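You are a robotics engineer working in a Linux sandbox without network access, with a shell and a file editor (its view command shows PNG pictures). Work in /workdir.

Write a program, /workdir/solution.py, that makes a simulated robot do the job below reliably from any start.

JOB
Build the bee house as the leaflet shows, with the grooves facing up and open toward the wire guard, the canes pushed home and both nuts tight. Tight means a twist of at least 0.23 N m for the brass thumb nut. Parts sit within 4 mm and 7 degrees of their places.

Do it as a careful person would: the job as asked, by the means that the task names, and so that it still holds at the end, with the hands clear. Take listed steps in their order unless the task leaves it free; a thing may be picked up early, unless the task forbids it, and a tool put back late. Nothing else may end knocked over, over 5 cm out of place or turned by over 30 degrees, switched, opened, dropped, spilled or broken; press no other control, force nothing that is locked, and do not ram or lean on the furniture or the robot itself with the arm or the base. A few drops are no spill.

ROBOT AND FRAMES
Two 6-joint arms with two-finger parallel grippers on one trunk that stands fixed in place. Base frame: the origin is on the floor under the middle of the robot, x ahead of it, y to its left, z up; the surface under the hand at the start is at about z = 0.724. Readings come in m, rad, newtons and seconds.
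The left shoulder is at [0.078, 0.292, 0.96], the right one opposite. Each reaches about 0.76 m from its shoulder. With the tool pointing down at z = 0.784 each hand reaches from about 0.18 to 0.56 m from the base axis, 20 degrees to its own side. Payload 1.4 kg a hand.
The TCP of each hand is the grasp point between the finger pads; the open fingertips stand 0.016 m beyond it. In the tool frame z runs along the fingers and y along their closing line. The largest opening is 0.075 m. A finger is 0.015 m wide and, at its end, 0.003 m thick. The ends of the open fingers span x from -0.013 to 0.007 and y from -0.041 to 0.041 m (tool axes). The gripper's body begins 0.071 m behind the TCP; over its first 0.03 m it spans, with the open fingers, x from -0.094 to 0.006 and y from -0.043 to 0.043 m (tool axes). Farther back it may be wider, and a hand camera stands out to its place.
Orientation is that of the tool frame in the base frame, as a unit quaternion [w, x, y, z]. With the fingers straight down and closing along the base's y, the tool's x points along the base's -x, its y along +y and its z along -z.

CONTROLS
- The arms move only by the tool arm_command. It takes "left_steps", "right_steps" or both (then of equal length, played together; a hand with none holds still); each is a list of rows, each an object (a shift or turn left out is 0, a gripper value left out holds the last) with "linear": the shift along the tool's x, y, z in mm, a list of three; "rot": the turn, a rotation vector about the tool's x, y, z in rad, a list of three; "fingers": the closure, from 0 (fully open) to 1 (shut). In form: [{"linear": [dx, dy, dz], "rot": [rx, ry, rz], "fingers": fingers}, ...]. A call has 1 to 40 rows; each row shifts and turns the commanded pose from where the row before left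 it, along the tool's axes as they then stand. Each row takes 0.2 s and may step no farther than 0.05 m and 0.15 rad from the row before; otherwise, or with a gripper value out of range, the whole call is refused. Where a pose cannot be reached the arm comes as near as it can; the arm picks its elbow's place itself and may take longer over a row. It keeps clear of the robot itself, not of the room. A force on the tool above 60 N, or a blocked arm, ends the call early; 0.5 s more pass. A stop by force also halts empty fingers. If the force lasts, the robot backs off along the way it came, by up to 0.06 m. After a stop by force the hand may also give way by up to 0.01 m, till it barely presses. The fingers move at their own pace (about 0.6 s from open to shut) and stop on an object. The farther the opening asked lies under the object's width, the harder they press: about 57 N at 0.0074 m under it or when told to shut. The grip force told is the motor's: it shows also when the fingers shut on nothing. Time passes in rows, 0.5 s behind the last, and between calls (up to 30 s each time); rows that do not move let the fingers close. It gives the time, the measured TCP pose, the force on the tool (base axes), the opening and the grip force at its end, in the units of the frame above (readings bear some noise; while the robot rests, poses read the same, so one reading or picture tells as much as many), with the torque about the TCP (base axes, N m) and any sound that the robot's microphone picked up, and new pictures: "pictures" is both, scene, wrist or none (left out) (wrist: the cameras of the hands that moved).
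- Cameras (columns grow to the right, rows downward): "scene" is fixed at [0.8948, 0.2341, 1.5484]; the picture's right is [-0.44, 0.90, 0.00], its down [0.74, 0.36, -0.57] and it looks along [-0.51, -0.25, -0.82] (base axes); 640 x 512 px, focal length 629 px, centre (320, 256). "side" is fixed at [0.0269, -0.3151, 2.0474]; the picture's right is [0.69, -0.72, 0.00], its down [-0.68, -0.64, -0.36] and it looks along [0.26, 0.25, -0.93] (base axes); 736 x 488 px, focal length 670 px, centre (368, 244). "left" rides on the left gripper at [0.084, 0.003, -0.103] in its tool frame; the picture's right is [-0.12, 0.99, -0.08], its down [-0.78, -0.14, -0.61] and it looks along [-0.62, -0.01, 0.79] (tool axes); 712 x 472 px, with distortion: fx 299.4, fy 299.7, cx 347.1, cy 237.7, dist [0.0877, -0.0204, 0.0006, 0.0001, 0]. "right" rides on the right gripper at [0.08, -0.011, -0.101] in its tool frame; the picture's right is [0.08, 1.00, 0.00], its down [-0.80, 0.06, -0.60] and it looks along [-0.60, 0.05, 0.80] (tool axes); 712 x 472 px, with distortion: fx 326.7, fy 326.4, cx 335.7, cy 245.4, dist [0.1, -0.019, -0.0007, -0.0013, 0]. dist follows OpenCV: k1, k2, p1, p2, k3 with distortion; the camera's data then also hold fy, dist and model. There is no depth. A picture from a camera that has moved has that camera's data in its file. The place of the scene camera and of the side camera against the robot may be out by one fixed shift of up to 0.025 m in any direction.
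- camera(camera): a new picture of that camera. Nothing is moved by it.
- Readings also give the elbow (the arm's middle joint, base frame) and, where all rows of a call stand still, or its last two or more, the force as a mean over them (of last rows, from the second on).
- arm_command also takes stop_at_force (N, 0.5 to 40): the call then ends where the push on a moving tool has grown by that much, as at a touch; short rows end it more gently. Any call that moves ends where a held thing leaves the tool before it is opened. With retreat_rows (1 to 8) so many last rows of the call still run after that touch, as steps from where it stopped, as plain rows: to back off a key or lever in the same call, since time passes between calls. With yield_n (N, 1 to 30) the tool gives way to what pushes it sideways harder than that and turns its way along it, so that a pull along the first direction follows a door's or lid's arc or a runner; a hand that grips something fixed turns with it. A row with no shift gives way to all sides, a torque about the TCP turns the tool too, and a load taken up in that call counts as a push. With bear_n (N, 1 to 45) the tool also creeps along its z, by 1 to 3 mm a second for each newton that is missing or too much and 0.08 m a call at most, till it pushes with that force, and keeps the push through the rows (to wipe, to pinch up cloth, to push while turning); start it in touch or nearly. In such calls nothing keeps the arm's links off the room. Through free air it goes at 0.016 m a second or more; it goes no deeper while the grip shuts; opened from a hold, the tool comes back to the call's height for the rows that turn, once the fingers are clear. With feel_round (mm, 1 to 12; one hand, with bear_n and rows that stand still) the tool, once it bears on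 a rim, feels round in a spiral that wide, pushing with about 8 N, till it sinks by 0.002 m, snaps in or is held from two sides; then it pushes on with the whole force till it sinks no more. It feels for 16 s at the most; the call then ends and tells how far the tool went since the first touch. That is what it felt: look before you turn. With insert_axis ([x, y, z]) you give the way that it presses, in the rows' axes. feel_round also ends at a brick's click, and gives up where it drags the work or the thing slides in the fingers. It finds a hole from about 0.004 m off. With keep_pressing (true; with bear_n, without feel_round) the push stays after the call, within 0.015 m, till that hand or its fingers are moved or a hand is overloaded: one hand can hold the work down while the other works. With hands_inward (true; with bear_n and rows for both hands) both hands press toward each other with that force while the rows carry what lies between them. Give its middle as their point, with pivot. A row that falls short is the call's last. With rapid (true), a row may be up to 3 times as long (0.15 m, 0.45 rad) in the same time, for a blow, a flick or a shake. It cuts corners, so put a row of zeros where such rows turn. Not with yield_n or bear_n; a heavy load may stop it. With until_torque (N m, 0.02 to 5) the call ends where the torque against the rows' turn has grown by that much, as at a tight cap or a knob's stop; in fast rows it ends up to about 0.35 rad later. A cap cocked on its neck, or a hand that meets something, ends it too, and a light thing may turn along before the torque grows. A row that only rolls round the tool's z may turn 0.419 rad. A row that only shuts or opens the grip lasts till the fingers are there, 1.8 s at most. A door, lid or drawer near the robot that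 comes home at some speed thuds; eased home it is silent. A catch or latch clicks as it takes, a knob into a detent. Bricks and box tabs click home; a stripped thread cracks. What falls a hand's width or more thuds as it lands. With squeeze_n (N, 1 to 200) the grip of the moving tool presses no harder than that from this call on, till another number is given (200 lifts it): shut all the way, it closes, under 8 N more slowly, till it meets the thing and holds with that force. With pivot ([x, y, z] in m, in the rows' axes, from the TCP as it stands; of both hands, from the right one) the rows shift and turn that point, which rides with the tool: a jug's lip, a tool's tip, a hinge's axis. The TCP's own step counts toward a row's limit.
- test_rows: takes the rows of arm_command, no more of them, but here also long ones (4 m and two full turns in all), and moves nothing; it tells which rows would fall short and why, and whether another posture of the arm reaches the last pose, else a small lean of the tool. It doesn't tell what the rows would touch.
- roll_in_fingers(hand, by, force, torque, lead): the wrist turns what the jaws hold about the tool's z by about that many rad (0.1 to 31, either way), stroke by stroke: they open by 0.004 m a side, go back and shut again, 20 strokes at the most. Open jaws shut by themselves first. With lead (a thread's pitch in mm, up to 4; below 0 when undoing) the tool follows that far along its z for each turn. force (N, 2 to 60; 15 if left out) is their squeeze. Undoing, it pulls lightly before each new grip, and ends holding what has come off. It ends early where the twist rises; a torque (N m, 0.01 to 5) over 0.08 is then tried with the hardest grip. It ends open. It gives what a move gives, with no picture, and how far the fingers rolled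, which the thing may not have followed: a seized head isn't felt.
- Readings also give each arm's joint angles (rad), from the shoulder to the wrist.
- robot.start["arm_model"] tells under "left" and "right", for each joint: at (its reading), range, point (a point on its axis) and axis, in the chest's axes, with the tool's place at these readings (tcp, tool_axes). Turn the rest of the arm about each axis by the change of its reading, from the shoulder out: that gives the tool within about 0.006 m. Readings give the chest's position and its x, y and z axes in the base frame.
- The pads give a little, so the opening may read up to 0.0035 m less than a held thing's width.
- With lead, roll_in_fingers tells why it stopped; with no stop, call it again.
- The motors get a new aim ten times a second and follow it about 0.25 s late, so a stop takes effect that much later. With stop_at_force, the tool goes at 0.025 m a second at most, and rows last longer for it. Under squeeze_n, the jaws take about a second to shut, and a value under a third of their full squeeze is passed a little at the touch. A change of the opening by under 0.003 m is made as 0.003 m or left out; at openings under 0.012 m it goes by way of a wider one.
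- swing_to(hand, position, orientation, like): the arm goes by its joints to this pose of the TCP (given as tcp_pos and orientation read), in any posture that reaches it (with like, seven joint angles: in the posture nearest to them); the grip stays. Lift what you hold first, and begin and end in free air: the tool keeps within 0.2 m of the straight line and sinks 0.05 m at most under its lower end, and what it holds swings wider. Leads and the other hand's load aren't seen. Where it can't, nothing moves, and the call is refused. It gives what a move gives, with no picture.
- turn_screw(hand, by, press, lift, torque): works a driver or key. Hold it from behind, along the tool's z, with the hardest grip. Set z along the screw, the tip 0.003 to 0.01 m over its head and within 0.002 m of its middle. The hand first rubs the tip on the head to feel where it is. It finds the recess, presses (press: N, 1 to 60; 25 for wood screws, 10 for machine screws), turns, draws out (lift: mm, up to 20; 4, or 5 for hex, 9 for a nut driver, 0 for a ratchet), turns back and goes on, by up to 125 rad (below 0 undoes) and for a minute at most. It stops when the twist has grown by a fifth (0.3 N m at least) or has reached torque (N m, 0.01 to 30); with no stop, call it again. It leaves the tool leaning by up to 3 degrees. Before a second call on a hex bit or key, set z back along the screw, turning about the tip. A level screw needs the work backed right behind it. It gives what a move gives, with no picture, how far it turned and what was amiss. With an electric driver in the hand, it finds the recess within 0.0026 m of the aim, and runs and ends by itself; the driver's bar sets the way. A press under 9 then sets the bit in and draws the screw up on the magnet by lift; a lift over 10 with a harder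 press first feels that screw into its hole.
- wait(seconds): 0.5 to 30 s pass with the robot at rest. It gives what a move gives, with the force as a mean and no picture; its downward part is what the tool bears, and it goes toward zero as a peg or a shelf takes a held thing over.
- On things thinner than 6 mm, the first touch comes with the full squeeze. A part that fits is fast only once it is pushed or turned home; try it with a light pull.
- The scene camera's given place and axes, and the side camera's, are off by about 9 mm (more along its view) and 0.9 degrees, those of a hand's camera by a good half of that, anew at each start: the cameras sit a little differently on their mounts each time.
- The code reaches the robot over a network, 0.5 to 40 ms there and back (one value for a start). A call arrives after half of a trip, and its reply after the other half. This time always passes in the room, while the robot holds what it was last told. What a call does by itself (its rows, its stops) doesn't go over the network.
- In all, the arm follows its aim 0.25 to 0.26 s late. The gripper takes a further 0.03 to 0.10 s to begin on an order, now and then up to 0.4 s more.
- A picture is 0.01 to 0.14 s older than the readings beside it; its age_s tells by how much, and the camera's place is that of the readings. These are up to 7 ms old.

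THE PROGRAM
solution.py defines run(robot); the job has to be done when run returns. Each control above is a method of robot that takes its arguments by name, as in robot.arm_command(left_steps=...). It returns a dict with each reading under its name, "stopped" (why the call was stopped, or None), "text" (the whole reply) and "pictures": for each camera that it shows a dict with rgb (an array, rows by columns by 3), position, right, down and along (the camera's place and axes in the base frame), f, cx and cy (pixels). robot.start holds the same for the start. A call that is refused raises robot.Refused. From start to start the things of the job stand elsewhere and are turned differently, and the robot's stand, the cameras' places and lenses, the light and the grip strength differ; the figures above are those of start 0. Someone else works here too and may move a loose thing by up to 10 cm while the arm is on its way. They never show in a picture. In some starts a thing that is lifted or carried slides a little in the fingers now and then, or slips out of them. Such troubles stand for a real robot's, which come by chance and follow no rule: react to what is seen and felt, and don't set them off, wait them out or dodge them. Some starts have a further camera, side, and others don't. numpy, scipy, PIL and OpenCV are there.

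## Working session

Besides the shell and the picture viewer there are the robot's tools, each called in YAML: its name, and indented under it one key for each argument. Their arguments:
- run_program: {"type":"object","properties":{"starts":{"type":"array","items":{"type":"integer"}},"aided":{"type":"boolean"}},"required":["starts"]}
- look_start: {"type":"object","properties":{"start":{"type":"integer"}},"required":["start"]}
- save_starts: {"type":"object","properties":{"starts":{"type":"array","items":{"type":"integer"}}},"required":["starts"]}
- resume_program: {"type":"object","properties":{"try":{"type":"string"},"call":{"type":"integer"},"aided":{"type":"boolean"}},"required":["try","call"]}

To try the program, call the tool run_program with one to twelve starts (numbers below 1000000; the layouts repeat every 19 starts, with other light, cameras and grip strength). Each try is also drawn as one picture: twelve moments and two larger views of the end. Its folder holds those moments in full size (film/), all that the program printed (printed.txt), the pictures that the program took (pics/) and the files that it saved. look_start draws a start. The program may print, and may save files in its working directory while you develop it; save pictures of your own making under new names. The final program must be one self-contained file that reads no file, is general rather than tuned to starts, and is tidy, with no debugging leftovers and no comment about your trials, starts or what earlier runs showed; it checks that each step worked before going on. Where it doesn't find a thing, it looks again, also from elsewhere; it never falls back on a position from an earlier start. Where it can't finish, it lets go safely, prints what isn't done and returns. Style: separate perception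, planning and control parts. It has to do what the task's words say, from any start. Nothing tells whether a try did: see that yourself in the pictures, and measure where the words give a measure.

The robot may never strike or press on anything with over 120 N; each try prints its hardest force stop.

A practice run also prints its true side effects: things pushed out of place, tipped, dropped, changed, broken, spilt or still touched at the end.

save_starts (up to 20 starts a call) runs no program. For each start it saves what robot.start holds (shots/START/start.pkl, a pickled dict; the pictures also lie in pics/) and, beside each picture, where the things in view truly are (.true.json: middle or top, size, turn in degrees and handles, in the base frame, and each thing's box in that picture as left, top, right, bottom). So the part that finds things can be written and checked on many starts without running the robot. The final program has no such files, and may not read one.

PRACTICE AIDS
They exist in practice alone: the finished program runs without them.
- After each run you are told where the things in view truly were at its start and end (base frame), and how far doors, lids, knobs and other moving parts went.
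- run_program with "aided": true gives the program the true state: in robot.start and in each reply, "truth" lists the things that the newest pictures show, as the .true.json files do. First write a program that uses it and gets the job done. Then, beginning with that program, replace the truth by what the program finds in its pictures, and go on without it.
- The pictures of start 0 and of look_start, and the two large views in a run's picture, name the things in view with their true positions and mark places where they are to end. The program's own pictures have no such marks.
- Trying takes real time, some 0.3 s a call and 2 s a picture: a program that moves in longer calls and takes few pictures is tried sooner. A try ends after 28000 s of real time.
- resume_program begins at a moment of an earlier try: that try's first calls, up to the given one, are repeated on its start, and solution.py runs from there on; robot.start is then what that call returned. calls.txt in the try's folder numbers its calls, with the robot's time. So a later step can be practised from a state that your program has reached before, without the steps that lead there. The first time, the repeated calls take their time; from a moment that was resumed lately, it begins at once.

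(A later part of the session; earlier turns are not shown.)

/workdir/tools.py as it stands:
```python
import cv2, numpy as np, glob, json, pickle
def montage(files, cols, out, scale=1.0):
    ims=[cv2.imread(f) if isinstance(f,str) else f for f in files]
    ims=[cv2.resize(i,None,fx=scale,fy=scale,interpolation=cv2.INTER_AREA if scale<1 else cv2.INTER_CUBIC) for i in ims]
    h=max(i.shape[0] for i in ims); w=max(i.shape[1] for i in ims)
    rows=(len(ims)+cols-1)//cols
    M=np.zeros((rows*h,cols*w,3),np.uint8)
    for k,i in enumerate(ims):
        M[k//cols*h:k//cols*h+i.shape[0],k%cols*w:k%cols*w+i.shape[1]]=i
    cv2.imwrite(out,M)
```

View /workdir/tmp/a.png

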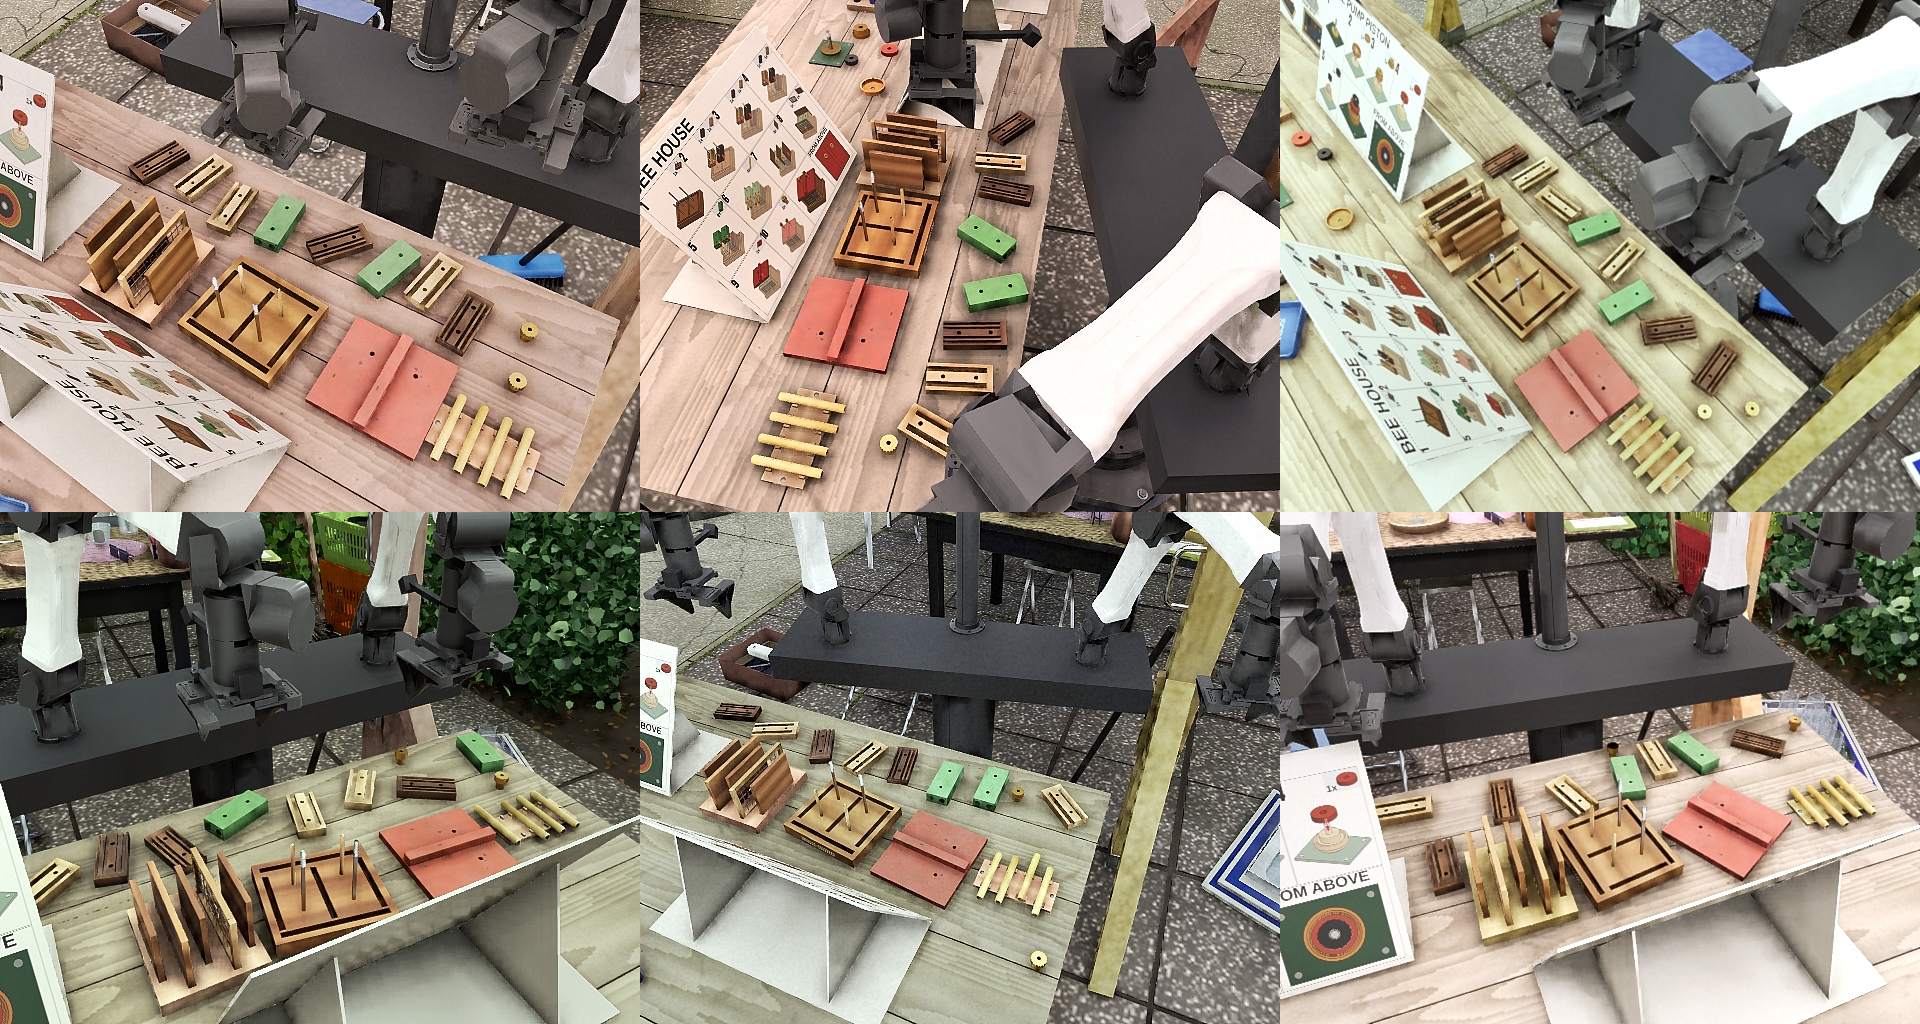

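View /workdir/tmp/b.png

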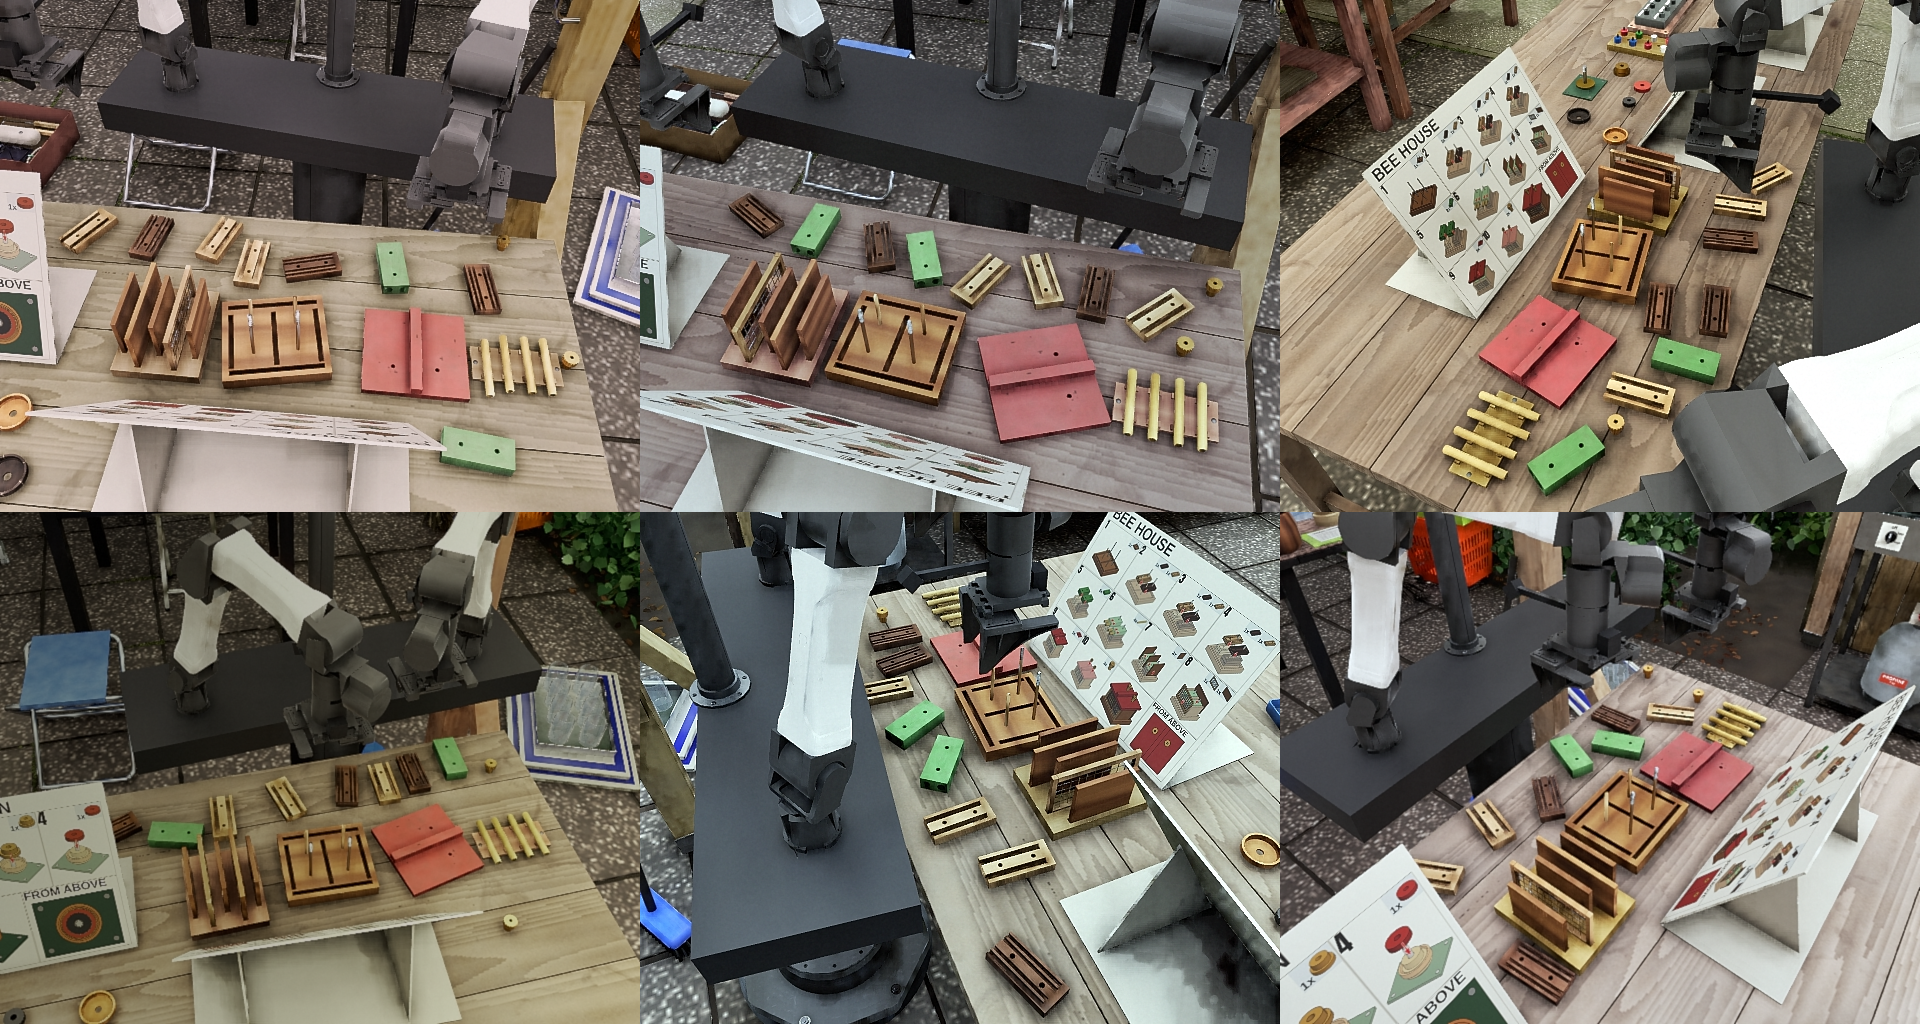

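View /workdir/tmp/c.png

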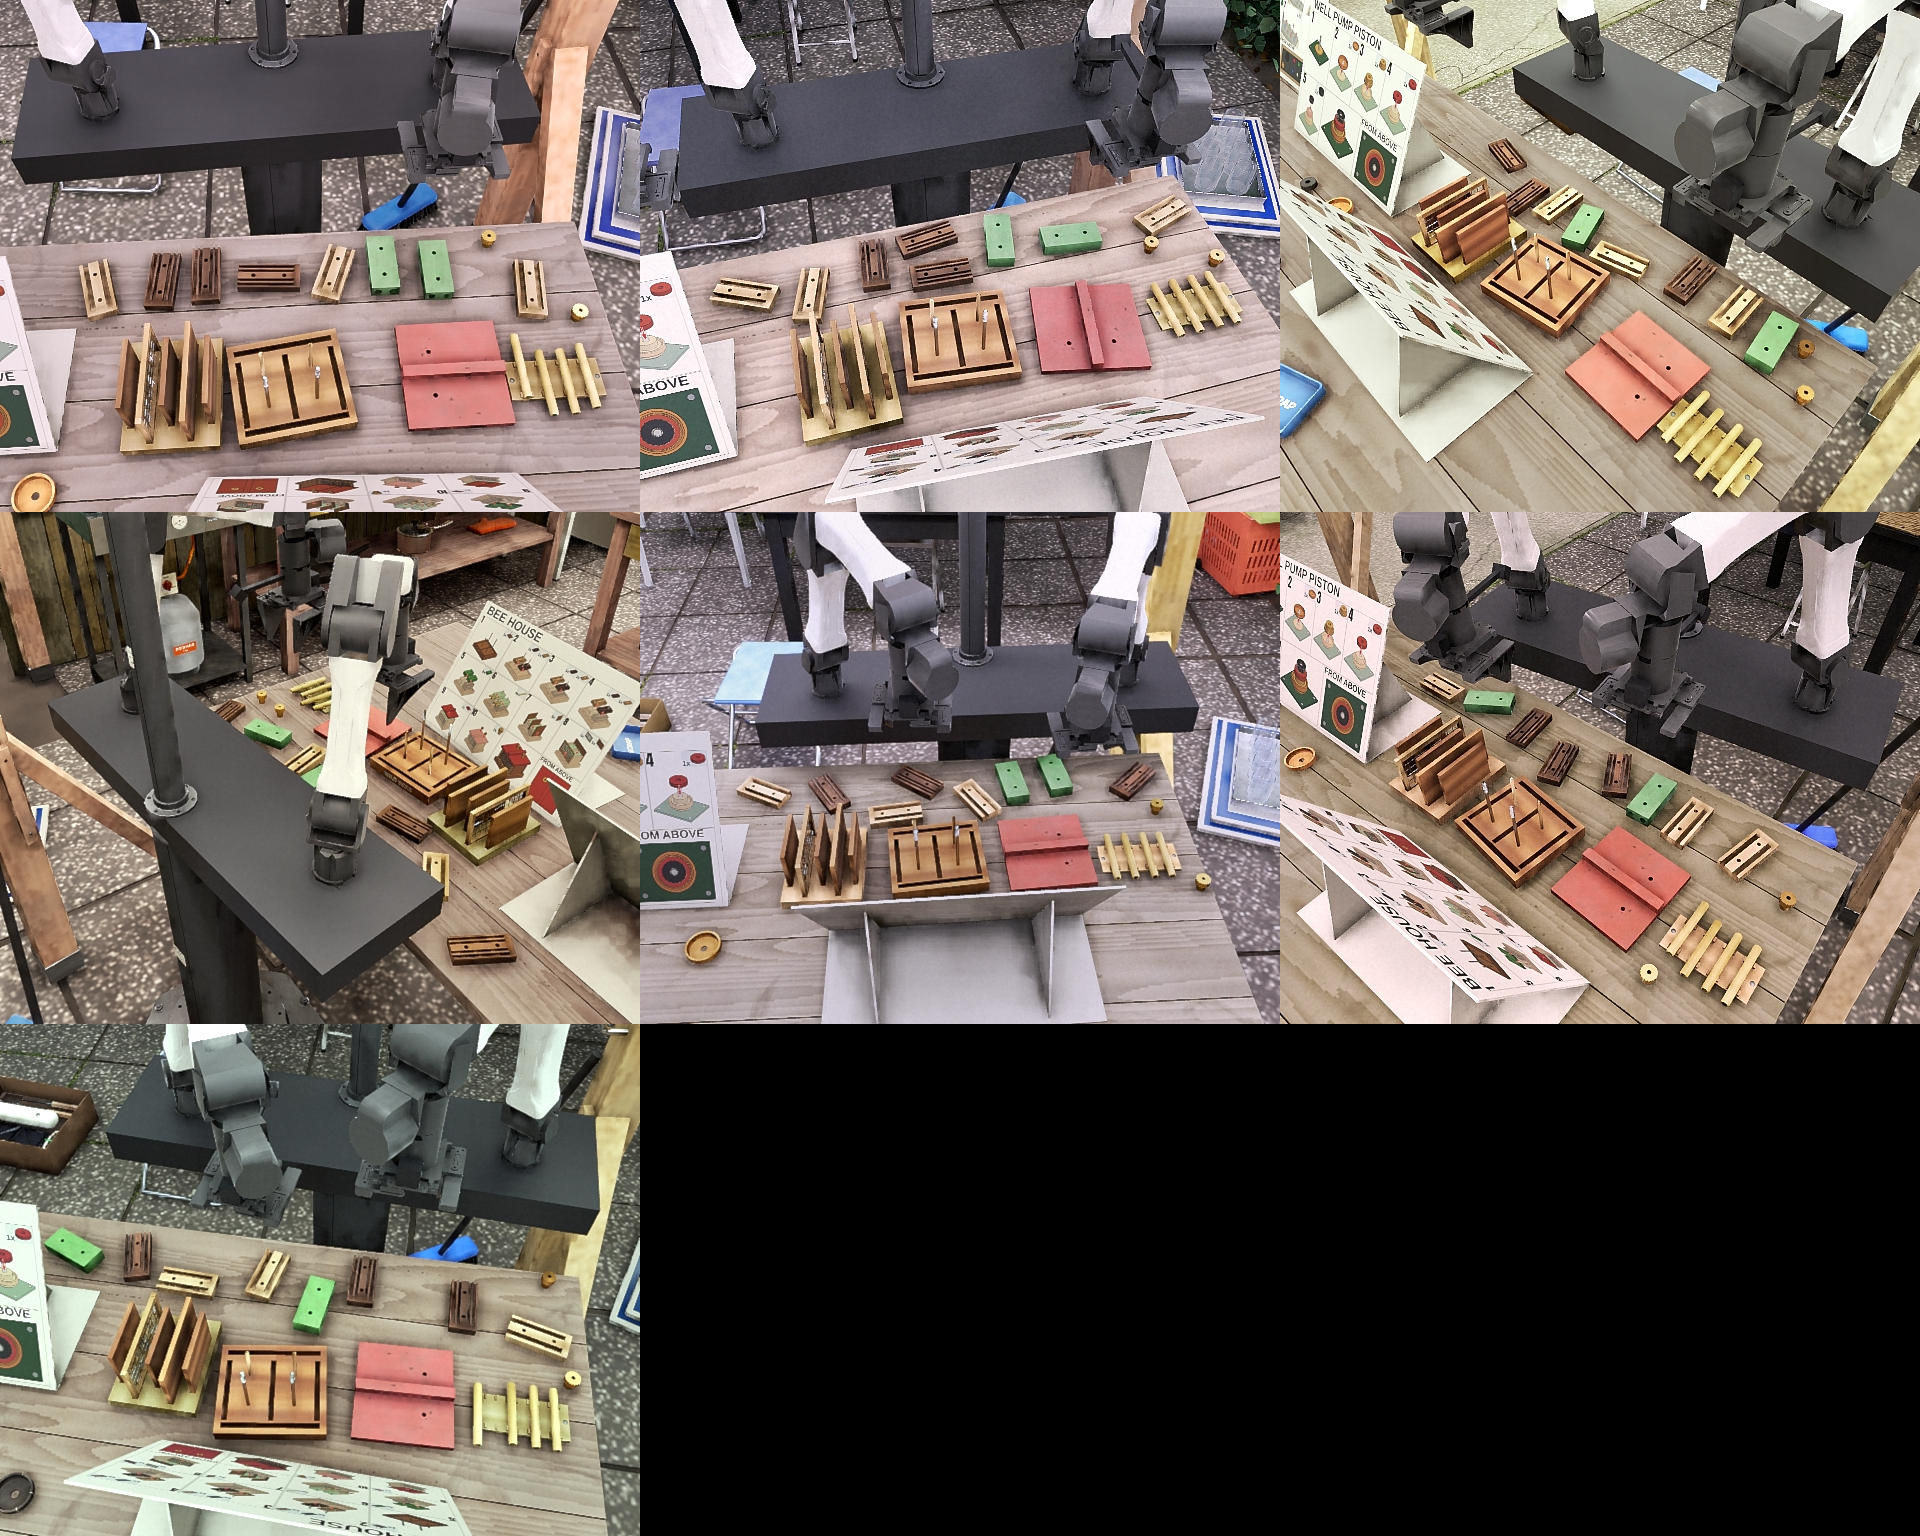

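```bash
cd /workdir; cat > tmp/tab.py <<'E'
import json,glob
for s in range(19):
    things={}
    for f in glob.glob(f'shots/{s}/pics/*.true.json'):
        for t in json.load(open(f))['things']:
            things[(t['name'],tuple(t['centre']))]=t
    print('== start',s, 'z',min(t['foot_top_z'][0] for t in things.values()))
    by={}
    for (n,c),t in sorted(things.items()):
        by.setdefault(n,[]).append(f"({c[0]:.3f},{c[1]:.3f},{t['yaw']:.0f})")
    for n,v in by.items(): print('  ',n,' '.join(v))
E
python3 tmp/tab.py | head -90; python3 tmp/tab.py | grep -E "floor" 
```

```text
== start 0 z 0.724
   bamboo cane (0.528,0.256,-93) (0.530,0.288,-93) (0.532,0.321,-93) (0.534,0.351,-93)
   bee house floor (0.500,-0.059,-98)
   cane block (0.321,-0.112,90) (0.325,0.085,-110)
   dark nest tray (0.293,-0.372,-112) (0.315,-0.006,48) (0.363,0.223,82)
   long wall (0.491,-0.280,-3)
   pale nest tray (0.289,-0.282,76) (0.316,0.156,76) (0.327,-0.199,-89)
   short wall (0.493,-0.252,-3) (0.496,-0.196,-3)
== start 1 z 0.714
   bamboo cane (0.611,0.267,-104) (0.618,0.298,-104) (0.629,0.330,-104) (0.634,0.360,-104)
   bee house floor (0.513,-0.057,-103)
   cane block (0.329,0.079,-79) (0.337,-0.040,-131)
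   dark nest tray (0.265,-0.349,132) (0.291,-0.161,73) (0.367,0.158,89)
   long wall (0.491,-0.199,-14)
   pale nest tray (0.297,-0.239,82) (0.394,0.234,86) (0.431,0.320,-122)
   short wall (0.484,-0.226,-14) (0.498,-0.172,-14)
== start 2 z 0.719
   bamboo cane (0.490,0.431,-85) (0.493,0.401,-85) (0.496,0.367,-85) (0.499,0.335,-85)
   bee house floor (0.516,0.009,-80)
   cane block (0.321,-0.027,-101) (0.370,0.149,-93)
   dark nest tray (0.311,0.346,106) (0.336,0.239,-116) (0.381,-0.301,96)
   long wall (0.539,-0.144,5)
   pale nest tray (0.318,0.066,104) (0.346,-0.227,95) (0.349,-0.127,-167)
   short wall (0.537,-0.116,5) (0.542,-0.172,5)
== start 3 z 0.725
   bamboo cane (0.461,0.268,-92) (0.473,0.315,-91) (0.474,0.349,-91) (0.475,0.379,-91)
   bee house floor (0.468,-0.051,-102)
   cane block (0.241,-0.082,21) (0.282,0.388,-102)
   dark nest tray (0.247,-0.282,-106) (0.273,-0.195,106) (0.322,0.234,146)
   long wall (0.455,-0.254,-1)
   pale nest tray (0.263,-0.381,35) (0.272,0.133,-127) (0.290,0.017,-105)
   short wall (0.455,-0.226,-1) (0.457,-0.170,-1)
== start 4 z 0.722
   bamboo cane (0.588,0.208,-103) (0.597,0.139,-104) (0.599,0.171,-103) (0.614,0.233,-103)
   bee house floor (0.515,-0.153,69)
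   cane block (0.384,0.022,79) (0.384,0.117,78)
   dark nest tray (0.225,-0.514,1) (0.311,-0.271,-76) (0.343,-0.080,90)
   long wall (0.465,-0.382,-13)
   pale nest tray (0.278,-0.396,12) (0.332,-0.164,64) (0.407,0.264,124)
   short wall (0.471,-0.355,-13) (0.484,-0.300,-13)
== start 5 z 0.715
   bamboo cane (0.414,0.436,-86) (0.416,0.406,-86) (0.421,0.340,-86) (0.425,0.373,-85)
   bee house floor (0.431,-0.012,13)
   cane block (0.228,0.206,-71) (0.265,0.062,-95)
   dark nest tray (0.229,0.346,-41) (0.261,-0.166,89) (0.384,-0.275,-83)
   long wall (0.451,-0.140,4)
   pale nest tray (0.225,0.132,-87) (0.241,-0.338,0) (0.282,-0.048,114)
   short wall (0.449,-0.112,4) (0.453,-0.168,4)
== start 6 z 0.715
   bamboo cane (0.465,0.451,-82) (0.470,0.421,-82) (0.475,0.388,-82) (0.490,0.359,-82)
   bee house floor (0.522,0.023,-71)
   cane block (0.325,0.183,106) (0.632,0.351,-178)
   dark nest tray (0.330,0.343,105) (0.355,0.044,24) (0.359,-0.260,-91)
   long wall (0.552,-0.176,-172)
   pale nest tray (0.334,-0.137,-100) (0.371,-0.380,69) (0.373,-0.062,-86)
   short wall (0.540,-0.093,8) (0.548,-0.149,8)
== start 7 z 0.721
   bamboo cane (0.420,0.433,-84) (0.423,0.403,-84) (0.426,0.370,-84) (0.429,0.338,-84)
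   bee house floor (0.452,0.001,-86)
   cane block (0.283,-0.224,92) (0.283,-0.026,120)
   dark nest tray (0.257,0.255,-87) (0.279,-0.109,-61) (0.282,-0.344,157)
   long wall (0.474,-0.141,6)
   pale nest tray (0.260,0.168,-61) (0.266,0.355,53) (0.293,0.076,-110)
   short wall (0.471,-0.114,6) (0.477,-0.169,6)
== start 8 z 0.727
   bamboo cane (0.586,0.189,-100) (0.591,0.221,-100) (0.599,0.253,-100) (0.603,0.284,-100)
   bee house floor (0.520,-0.135,-90)
   cane block (0.343,0.048,-96) (0.479,0.250,140)
   dark nest tray (0.303,-0.245,94) (0.310,-0.068,-178) (0.402,-0.052,-175)
   long wall (0.497,-0.284,-10)
   pale nest tray (0.247,-0.445,137) (0.294,-0.341,90) (0.402,0.123,85)
   short wall (0.493,-0.312,-10) (0.502,-0.256,-10)
== start 9 z 0.717
   bamboo cane (0.464,0.184,-94) (0.466,0.216,-94) (0.468,0.249,-94) (0.471,0.281,-94)
   bee house floor (0.424,-0.130,-97)
   cane block (0.242,0.201,-96) (0.279,-0.387,160)
   dark nest tray (0.232,-0.502,18) (0.249,-0.032,73) (0.256,0.113,-94)
   long wall (0.428,-0.296,-4)
   pale nest tray (0.247,-0.161,101) (0.259,-0.292,-96) (0.265,0.044,-95)
   short wall (0.426,-0.324,-4) (0.430,-0.268,-4)
== start 10 z 0.718
   bamboo cane (0.393,0.375,-83) (0.396,0.345,-83) (0.400,0.312,-83) (0.411,0.281,-85)
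   bee house floor (0.406,-0.040,-87)
   cane block (0.241,-0.018,-57) (0.265,-0.119,-31)
   dark nest tray (0.259,0.244,-85) (0.260,0.164,-75) (0.278,-0.486,-153)
   long wall (0.454,-0.199,7)
   pale nest tray (0.206,0.086,-88) (0.262,-0.236,-81) (0.319,-0.330,-87)
   short wall (0.451,-0.171,7) (0.457,-0.226,7)
== start 11 z 0.719
   bamboo cane (0.477,0.196,-92) (0.478,0.228,-92) (0.479,0.261,-92) (0.480,0.292,-92)
   bee house floor (0.500,-0.059,-98)
   bee house floor (0.513,-0.057,-103)
   bee house floor (0.516,0.009,-80)
   bee house floor (0.468,-0.051,-102)
   bee house floor (0.515,-0.153,69)
   bee house floor (0.431,-0.012,13)
   bee house floor (0.522,0.023,-71)
   bee house floor (0.452,0.001,-86)
   bee house floor (0.520,-0.135,-90)
   bee house floor (0.424,-0.130,-97)
   bee house floor (0.406,-0.040,-87)
   bee house floor (0.438,-0.113,-92)
   bee house floor (0.547,-0.027,-85)
   bee house floor (0.456,-0.051,-95)
   bee house floor (0.434,-0.005,-79)
   bee house floor (0.473,-0.116,-90)
   bee house floor (0.420,-0.089,-85)
   bee house floor (0.477,-0.052,-106)
   bee house floor (0.534,-0.028,-78)
```

```bash
cd /workdir; mkdir -p dev; cat > dev/base.py <<'E'
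import numpy as np, cv2, pickle, time, os
from scipy.spatial.transform import Rotation as Rot

DOWN=np.diag([-1.0,1.0,-1.0])
def Rz(a): return Rot.from_euler('z',a).as_matrix()
def Ry(a): return Rot.from_euler('y',a).as_matrix()
def Rx(a): return Rot.from_euler('x',a).as_matrix()
def q2R(q): return Rot.from_quat([q[1],q[2],q[3],q[0]]).as_matrix()
def R2q(R):
    q=Rot.from_matrix(R).as_quat(); return [q[3],q[0],q[1],q[2]]

class Arm:
    def __init__(s,robot,side):
        s.robot=robot; s.side=side
        s.read(robot.start); s.cp=s.p.copy(); s.cR=s.R.copy()
    def read(s,r):
        s.last=r
        s.p=np.array(r[s.side+'_tcp_pos']); s.R=q2R(r[s.side+'_orientation'])
    def rows(s,p,R,step=0.04,turn=0.14):
        rv=Rot.from_matrix(s.cR.T@R).as_rotvec()
        n=int(max(1,np.ceil(np.linalg.norm(p-s.cp)/step),np.ceil(np.linalg.norm(rv)/turn)))
        out=[];Rk=s.cR
        for k in range(n):
            out.append({'linear':list(map(float,1000*Rk.T@(p-s.cp)/n)),'rot':list(map(float,rv/n))})
            Rk=Rk@Rot.from_rotvec(rv/n).as_matrix()
        return out
    def move(s,p,R,fingers=None,step=0.04,**kw):
        p=np.array(p,float)
        rows=s.rows(p,R,step)
        if fingers is not None: rows[0]['fingers']=fingers
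        r=s.robot.arm_command(**{s.side+'_steps':rows},**kw)
        s.cp=p;s.cR=R;s.read(r)
        print(s.side,'cmd',p.round(4),'err mm',((s.p-p)*1000).round(1),'rot deg',np.degrees(Rot.from_matrix(s.R@R.T).as_rotvec()).round(2),'F',r[s.side+'_force'],r['stopped'])
        return r
E
cat > dev/e1.py <<'E'
def run(robot):
    print(os.getcwd(), dir(robot))
    L=Arm(robot,'left'); Rr=Arm(robot,'right')
    r=Rr.move([0.30,-0.35,0.98],DOWN)
    print(r['text']); print(r.keys())
    for (x,y,z,t) in [(0.50,0.02,1.0,50),(0.56,0.08,0.97,55),(0.56,0.0,0.97,55),(0.56,-0.08,0.97,55),(0.56,-0.16,0.97,55),(0.54,-0.16,0.92,50),(0.54,-0.08,0.92,50),(0.54,0.0,0.92,50),(0.54,0.08,0.92,50)]:
        r=L.move([x,y,z],Ry(-np.radians(t))@DOWN,pictures='wrist')
    print(r['text'])
    print(robot.camera(camera='left')['text'])
E
cat dev/base.py dev/e1.py > solution.py
```

```text
(no output)
```

run_program:
  starts: [0]
  aided: true

```text
start 0: the program ran to its end; ended at 12 s after 11 calls; force stops 0; side effects: none; picture: runs/003_start0/film.png
truly, at the start (base frame, m): bee house floor middle [0.5, -0.059, 0.787], turned -98.0 degrees; pale nest tray middle [0.316, 0.156, 0.732], turned 76.0 degrees; pale nest tray middle [0.327, -0.199, 0.732], turned -89.0 degrees; pale nest tray middle [0.289, -0.282, 0.732], turned 76.0 degrees; dark nest tray middle [0.363, 0.223, 0.732], turned 82.0 degrees; dark nest tray middle [0.293, -0.372, 0.732], turned -112.0 degrees; dark nest tray middle [0.315, -0.006, 0.732], turned 48.0 degrees; cane block middle [0.321, -0.112, 0.736], turned 90.0 degrees; cane block middle [0.325, 0.085, 0.736], turned -110.0 degrees; bamboo cane middle [0.534, 0.351, 0.736], turned -93.0 degrees; bamboo cane middle [0.532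, 0.321, 0.736], turned -93.0 degrees; bamboo cane middle [0.53, 0.288, 0.736], turned -93.0 degrees; bamboo cane middle [0.528, 0.256, 0.736], turned -93.0 degrees; short wall middle [0.496, -0.196, 0.775], turned -3.0 degrees; long wall middle [0.491, -0.28, 0.775], turned -3.0 degrees; short wall middle [0.493, -0.252, 0.775], turned -3.0 degrees
truly, at the end (base frame, m): bee house floor middle [0.5, -0.059, 0.787], turned -98.0 degrees; pale nest tray middle [0.316, 0.156, 0.732], turned 76.0 degrees; pale nest tray middle [0.327, -0.199, 0.732], turned -89.0 degrees; pale nest tray middle [0.289, -0.282, 0.732], turned 76.0 degrees; dark nest tray middle [0.363, 0.223, 0.732], turned 82.0 degrees; dark nest tray middle [0.293, -0.372, 0.732], turned -112.0 degrees; dark nest tray middle [0.315, -0.006, 0.732], turned 48.0 degrees; cane block middle [0.321, -0.112, 0.736], turned 90.0 degrees; cane block middle [0.325, 0.085, 0.736], turned -110.0 degrees; bamboo cane middle [0.534, 0.351, 0.736], turned -93.0 degrees; bamboo cane middle [0.532, 0.321, 0.736], turned -93.0 degrees; bamboo cane middle [0.53, 0.288, 0.736], turned -93.0 degrees; bamboo cane middle [0.528, 0.256, 0.736], turned -93.0 degrees; short wall middle [0.496, -0.196, 0.775], turned -3.0 degrees; long wall middle [0.491, -0.28, 0.775], turned -3.0 degrees; short wall middle [0.493, -0.252, 0.775], turned -3.0 degrees
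t_torque: [-0.05, 0.0, -0.01]
right_width: 0.0749
right_grasp_force: 0.0
right_joint angles: [-0.175, 0.061, 0.0, 1.768, 1.314, 1.574, -0.175]
right_elbow: [0.095, -0.3061, 1.2239]
right joints allow a turn about the tool's z of: [2.269, -1.92]
chest position: [-0.0001, -0.0, 0.96]
chest axes: [[1.0, 0.0, 0.0], [0.0, 1.0, 0.0], [0.0, 0.0, 1.0]]
dict_keys(['stopped', 'text', 'clock', 'left_tcp_pos', 'left_orientation', 'left_force', 'left_wrist_torque', 'left_width', 'left_grasp_force', 'left_joint angles', 'left_elbow', 'right_tcp_pos', 'right_orientation', 'right_force', 'right_wrist_torque', 'right_width', 'right_grasp_force', 'right_joint angles', 'right_elbow', "right joints allow a turn about the tool's z of", 'chest position', 'chest axes', 'truth', 'pictures'])
left cmd [0.5  0.02 1.  ] err mm [-1.   1.7  0.6] rot deg [ 0.06 -0.05  0.15] F [-2.2, 2.3, -0.9] None
left cmd [0.56 0.08 0.97] err mm [0.2 0.2 3.6] rot deg [ 0.1  -0.28  0.31] F [-2.6, 1.3, -0.1] None
left cmd [0.56 0.   0.97] err mm [-0.1 -0.4  1.9] rot deg [ 0.   -0.28 -0.26] F [-2.5, 3.7, -2.4] None
left cmd [ 0.56 -0.08  0.97] err mm [1.4 0.3 2.1] rot deg [-0.2  -0.28 -0.36] F [-4.4, 4.9, -2.0] None
left cmd [ 0.56 -0.16  0.97] err mm [ 1.3 70.5 -3. ] rot deg [ 0.26  0.08 -0.25] F [-2.3, 1.9, -1.0] None
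left cmd [ 0.54 -0.16  0.92] err mm [ 3.1 70.4  2.2] rot deg [-0.35 -0.67  0.21] F [5.3, -4.3, 1.5] None
left cmd [ 0.54 -0.08  0.92] err mm [ 0.7 70.  -1. ] rot deg [-0.1  -0.31  0.21] F [4.0, -2.7, 0.0] None
left cmd [0.54 0.   0.92] err mm [ 0.5 69.6 -1.1] rot deg [-0.1  -0.16  0.21] F [3.4, -2.5, -0.8] None
left cmd [0.54 0.08 0.92] err mm [ 0.7 68.9 -1.1] rot deg [-0.05 -0.05  0.1 ] F [2.7, -0.8, 0.2] None
clock: 11.7
left_tcp_pos: [0.5407, 0.1489, 0.9189]
left_orientation: [0.423, -0.001, 0.906, 0.0]
left_force: [2.7, -0.8, 0.2]
left_wrist_torque: [-0.03, 0.03, 0.04]
left_width: 0.0749
left_grasp_force: 0.1
left_joint angles: [0.377, 0.396, 0.0, 1.801, 0.108, 1.859, 0.251]
left_elbow: [0.173, 0.2548, 1.204]
right_tcp_pos: [0.2993, -0.3502, 0.9788]
right_orientation: [-0.001, 0.0, 1.0, -0.001]
right_force: [-0.2, 0.5, -0.2]
right_wrist_torque: [-0.03, -0.01, -0.01]
right_width: 0.0749
right_grasp_force: 0.0
right_joint angles: [-0.175, 0.061, 0.0, 1.768, 1.314, 1.574, -0.175]
right_elbow: [0.095, -0.3061, 1.2239]
left joints allow a turn about the tool's z of: [2.269, -1.745]
chest position: [-0.0001, -0.0, 0.96]
chest axes: [[1.0, 0.0, 0.0], [0.0, 1.0, 0.0], [0.0, 0.0, 1.0]]
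taken
```

```bash
cd /workdir; head -c 1500 runs/003_start0/printed.txt; ls runs/003_start0 runs/003_start0/pics; cat runs/003_start0/calls.txt | cut -c1-200; python3 -c "
from tools import *
fs=sorted(glob.glob('runs/003_start0/pics/*left.png'))
print(fs)
ims=[cv2.imread(f)[::-1,::-1].copy() for f in fs]
montage(ims[:6],3,'tmp/a.png')
"
```

```text
/workdir/runs/003_start0 ['Refused', '__class__', '__copy__', '__deepcopy__', '__delattr__', '__dict__', '__dir__', '__doc__', '__eq__', '__firstlineno__', '__format__', '__ge__', '__getattr__', '__getattribute__', '__getstate__', '__gt__', '__hash__', '__init__', '__init_subclass__', '__le__', '__lt__', '__module__', '__ne__', '__new__', '__reduce__', '__reduce_ex__', '__repr__', '__setattr__', '__sizeof__', '__static_attributes__', '__str__', '__subclasshook__', '__weakref__', '_answer', '_n', 'start']
right cmd [ 0.3  -0.35  0.98] err mm [-0.8 -0.3 -1.1] rot deg [-0.11  0.23  0.  ] F [-0.3, 1.7, -0.6] None
clock: 2.0
left_tcp_pos: [0.2725, 0.1916, 1.0213]
left_orientation: [-0.002, -0.001, 1.0, -0.004]
left_force: [0.4, 0.2, 0.9]
left_wrist_torque: [0.01, 0.01, 0.0]
left_width: 0.0749
left_grasp_force: 0.1
left_joint angles: [0.394, 0.033, 0.0, 1.627, 1.48, 1.562, 0.394]
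left_elbow: [0.0869, 0.2889, 1.224]
right_tcp_pos: [0.2992, -0.3503, 0.9789]
right_orientation: [-0.002, 0.0, 1.0, -0.001]
right_force: [-0.3, 1.7, -0.6]
right_wrist_torque: [-0.05, 0.0, -0.01]
right_width: 0.0749
right_grasp_force: 0.0
right_joint angles: [-0.175, 0.061, 0.0, 1.768, 1.314, 1.574, -0.175]
right_elbow: [0.095, -0.3061, 1.2239]
right joints allow a turn about the tool's z of: [2.269, -1.92]
chest position: [-0.0001, -0.0, 0.96]
chest axes: [[1.0, 0.0, 0.0], [0.0, 1.0, 0.0], [0.0, 0.0, 1.0]]
dict_keys(['stopped', 'text', 'clock', 'left_tcp_pos', 'left_orientation', 'left_force', 'left_wrist_truns/003_start0:
calls.txt
film
film.png
pics
printed.txt
solution.py

runs/003_start0/pics:
000_left.json
000_left.png
000_right.json
000_right.png
000_scene.json
000_scene.png
000_side.json
000_side.png
002_left.json
002_left.png
003_left.json
003_left.png
005_left.json
005_left.png
006_left.json
006_left.png
007_left.json
007_left.png
008_left.json
008_left.png
009_left.json
009_left.png
010_left.json
010_left.png
012_left.json
012_left.png
013_left.json
013_left.png
1 2.0 s arm_command
2 4.1 s arm_command
3 5.3 s arm_command
4 6.2 s arm_command
5 7.2 s arm_command
6 7.9 s arm_command
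7 8.9 s arm_command
8 9.8 s arm_command
9 10.8 s arm_command
10 11.7 s arm_command
11 11.8 s camera
['runs/003_start0/pics/000_left.png', 'runs/003_start0/pics/002_left.png', 'runs/003_start0/pics/003_left.png', 'runs/003_start0/pics/005_left.png', 'runs/003_start0/pics/006_left.png', 'runs/003_start0/pics/007_left.png', 'runs/003_start0/pics/008_left.png', 'runs/003_start0/pics/009_left.png', 'runs/003_start0/pics/010_left.png', 'runs/003_start0/pics/012_left.png', 'runs/003_start0/pics/013_left.png']
```

View /workdir/tmp/a.png

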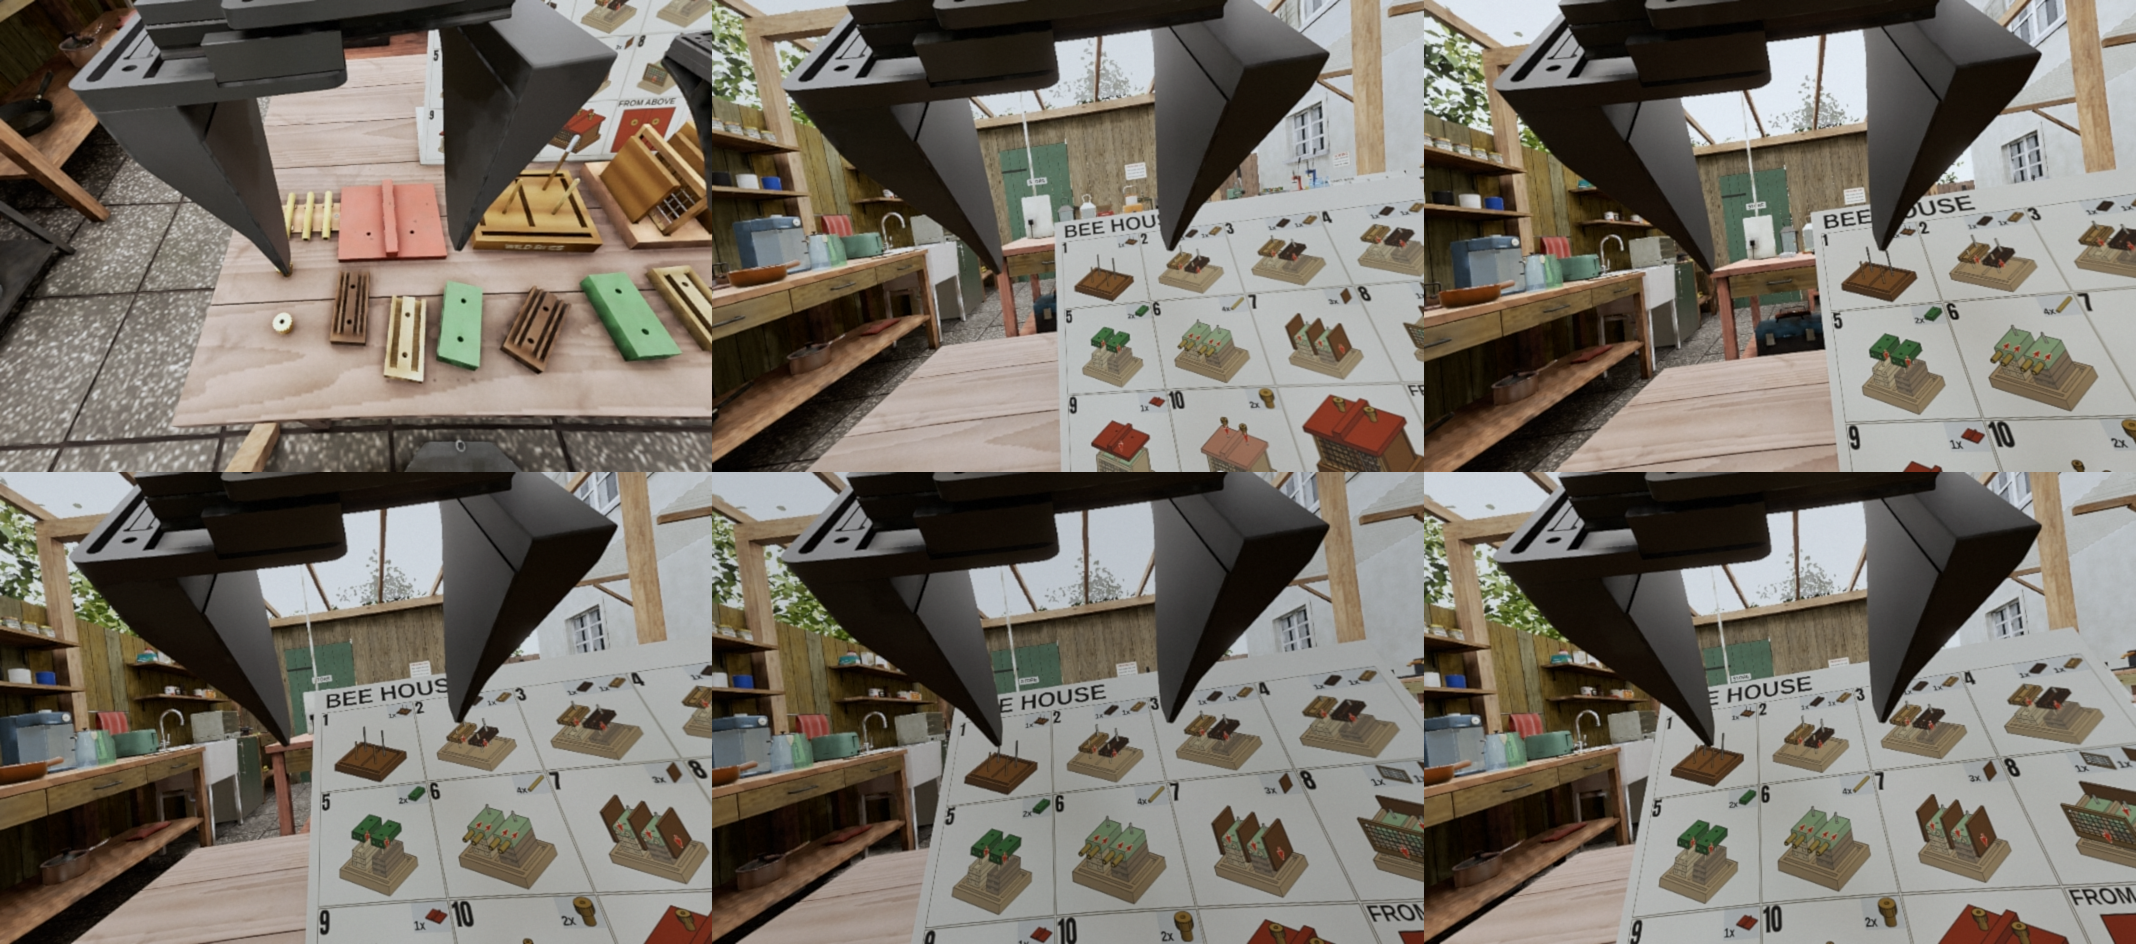

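```bash
cd /workdir; cat >> tools.py <<'E'
def loadpic(f):
    d=json.load(open(f.replace('.png','.json')))
    for k in ('position','right','down','along','dist'):
        if k in d: d[k]=np.array(d[k],float)
    d['rgb']=cv2.imread(f)[...,::-1].copy()
    return d
def Kof(d): return np.array([[d['f'],0,d['cx']],[0,d.get('fy',d['f']),d['cy']],[0,0,1]])
def rays(d,uv):
    uv=np.array(uv,float).reshape(-1,1,2)
    n=cv2.undistortPointsIter(uv,Kof(d),d.get('dist',np.zeros(5)),None,None,(3,30,1e-9)).reshape(-1,2)
    v=n[:,:1]*d['right']+n[:,1:]*d['down']+d['along']
    return v/np.linalg.norm(v,axis=1)[:,None]
def proj(d,P):
    P=np.array(P,float).reshape(-1,3)-d['position']
    C=np.stack([P@d['right'],P@d['down'],P@d['along']],1)
    return cv2.projectPoints(C,np.zeros(3),np.zeros(3),Kof(d),d.get('dist',np.zeros(5)))[0].reshape(-1,2)
def tri(os,vs):
    A=sum(np.eye(3)-np.outer(v,v) for v in vs); b=sum((np.eye(3)-np.outer(v,v))@o for o,v in zip(os,vs))
    return np.linalg.solve(A,b)
E
python3 -c "
from tools import *
a=loadpic('runs/003_start0/pics/005_left.png');b=loadpic('runs/003_start0/pics/007_left.png')
s=cv2.SIFT_create()
ka,da=s.detectAndCompute(a['rgb'],None);kb,db=s.detectAndCompute(b['rgb'],None)
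m=[x for x,y in cv2.BFMatcher().knnMatch(da,db,k=2) if x.distance<0.7*y.distance]
P=[]
for x in m:
    va=rays(a,ka[x.queryIdx].pt)[0];vb=rays(b,kb[x.trainIdx].pt)[0]
    p=tri([a['position'],b['position']],[va,vb])
    if 0.55<p[0]<0.95 and np.linalg.norm(proj(a,p)-ka[x.queryIdx].pt)<3: P.append(p)
P=np.array(P);print(P.round(3)[::4]);c=P.mean(0);print(c,np.linalg.svd(P-c)[1:])
"

```

```text
[[ 6.710e-01 -2.290e-01  8.250e-01]
 [ 7.630e-01 -2.570e-01  8.210e-01]
 [ 6.720e-01 -1.350e-01  8.120e-01]
 [ 7.130e-01 -1.630e-01  8.950e-01]
 [ 7.490e-01 -1.740e-01  9.730e-01]
 [ 7.470e-01 -1.660e-01  9.690e-01]
 [ 6.930e-01 -1.040e-01  8.440e-01]
 [ 6.970e-01 -1.060e-01  8.550e-01]
 [ 6.950e-01 -8.800e-02  8.060e-01]
 [ 6.940e-01 -9.100e-02  8.440e-01]
 [ 7.200e-01 -1.120e-01  9.090e-01]
 [ 7.090e-01 -9.600e-02  8.740e-01]
 [ 7.320e-01 -1.070e-01  9.220e-01]
 [ 6.820e-01 -6.500e-02  8.150e-01]
 [ 6.760e-01 -5.600e-02  8.040e-01]
 [ 6.790e-01 -5.700e-02  8.110e-01]
 [ 6.800e-01 -4.900e-02  8.120e-01]
 [ 6.790e-01 -4.000e-02  8.070e-01]
 [ 7.220e-01 -6.200e-02  8.970e-01]
 [ 6.790e-01 -3.300e-02  8.070e-01]
 [ 6.790e-01 -2.700e-02  8.030e-01]
 [ 6.780e-01 -1.900e-02  8.020e-01]
 [ 6.780e-01 -1.700e-02  8.010e-01]
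 [ 6.800e-01 -1.900e-02  8.200e-01]
 [ 7.210e-01 -3.500e-02  8.950e-01]
 [ 7.600e-01 -4.600e-02  9.710e-01]
 [ 7.050e-01 -1.600e-02  8.540e-01]
 [ 7.100e-01 -1.400e-02  8.660e-01]
 [ 7.760e-01 -4.000e-02  1.001e+00]
 [ 7.760e-01 -3.300e-02  1.000e+00]
 [ 7.700e-01 -2.600e-02  9.890e-01]
 [ 7.530e-01 -1.800e-02  9.520e-01]
 [ 7.150e-01 -1.000e-03  8.740e-01]
 [ 7.100e-01  8.000e-03  8.590e-01]
 [ 7.080e-01  1.600e-02  8.590e-01]
 [ 7.120e-01  2.500e-02  8.620e-01]
 [ 7.020e-01  3.200e-02  8.380e-01]
 [ 7.310e-01  4.900e-02  8.970e-01]
 [ 6.880e-01  5.500e-02  8.130e-01]]
[ 0.71563518 -0.05947024  0.88277085] (array([0.88871442, 0.78699146, 0.35190017]), array([[-0.29566021,  0.77998227, -0.5515548 ],
       [-0.33593684, -0.62538074, -0.70430488],
       [ 0.89427707,  0.02294735, -0.44692498]]))
```

```bash
cd /workdir; cat > dev/e1.py <<'E'
def run(robot):
    L=Arm(robot,'left'); A=Arm(robot,'right')
    L.move([0.25,0.45,0.98],DOWN)
    n=np.array([0.906,0,-0.423]); up=np.array([0.423,0,0.906]); c0=np.array([0.712,0,0.875])
    R=Ry(-np.radians(55))@DOWN
    A.move([0.55,-0.1,1.03],R)
    for row,ys in ((0.095,(0.05,-0.05,-0.155,-0.26)),(0.0,(-0.26,-0.155,-0.05,0.05))):
        for y in ys:
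            c=c0+row*up+[0,y,0]
            p=c-0.045*n+0.05*up
            r=A.move(p,R,pictures='wrist')
    R=Ry(-np.radians(30))@DOWN
    for y in (0.05,-0.05,-0.155,-0.26):
        c=c0-0.09*up+[0,y,0]
        p=c-0.04*n+0.07*up
        r=A.move(p,R,pictures='wrist')
E
cat dev/base.py dev/e1.py > solution.py
```

```text
(no output)
```

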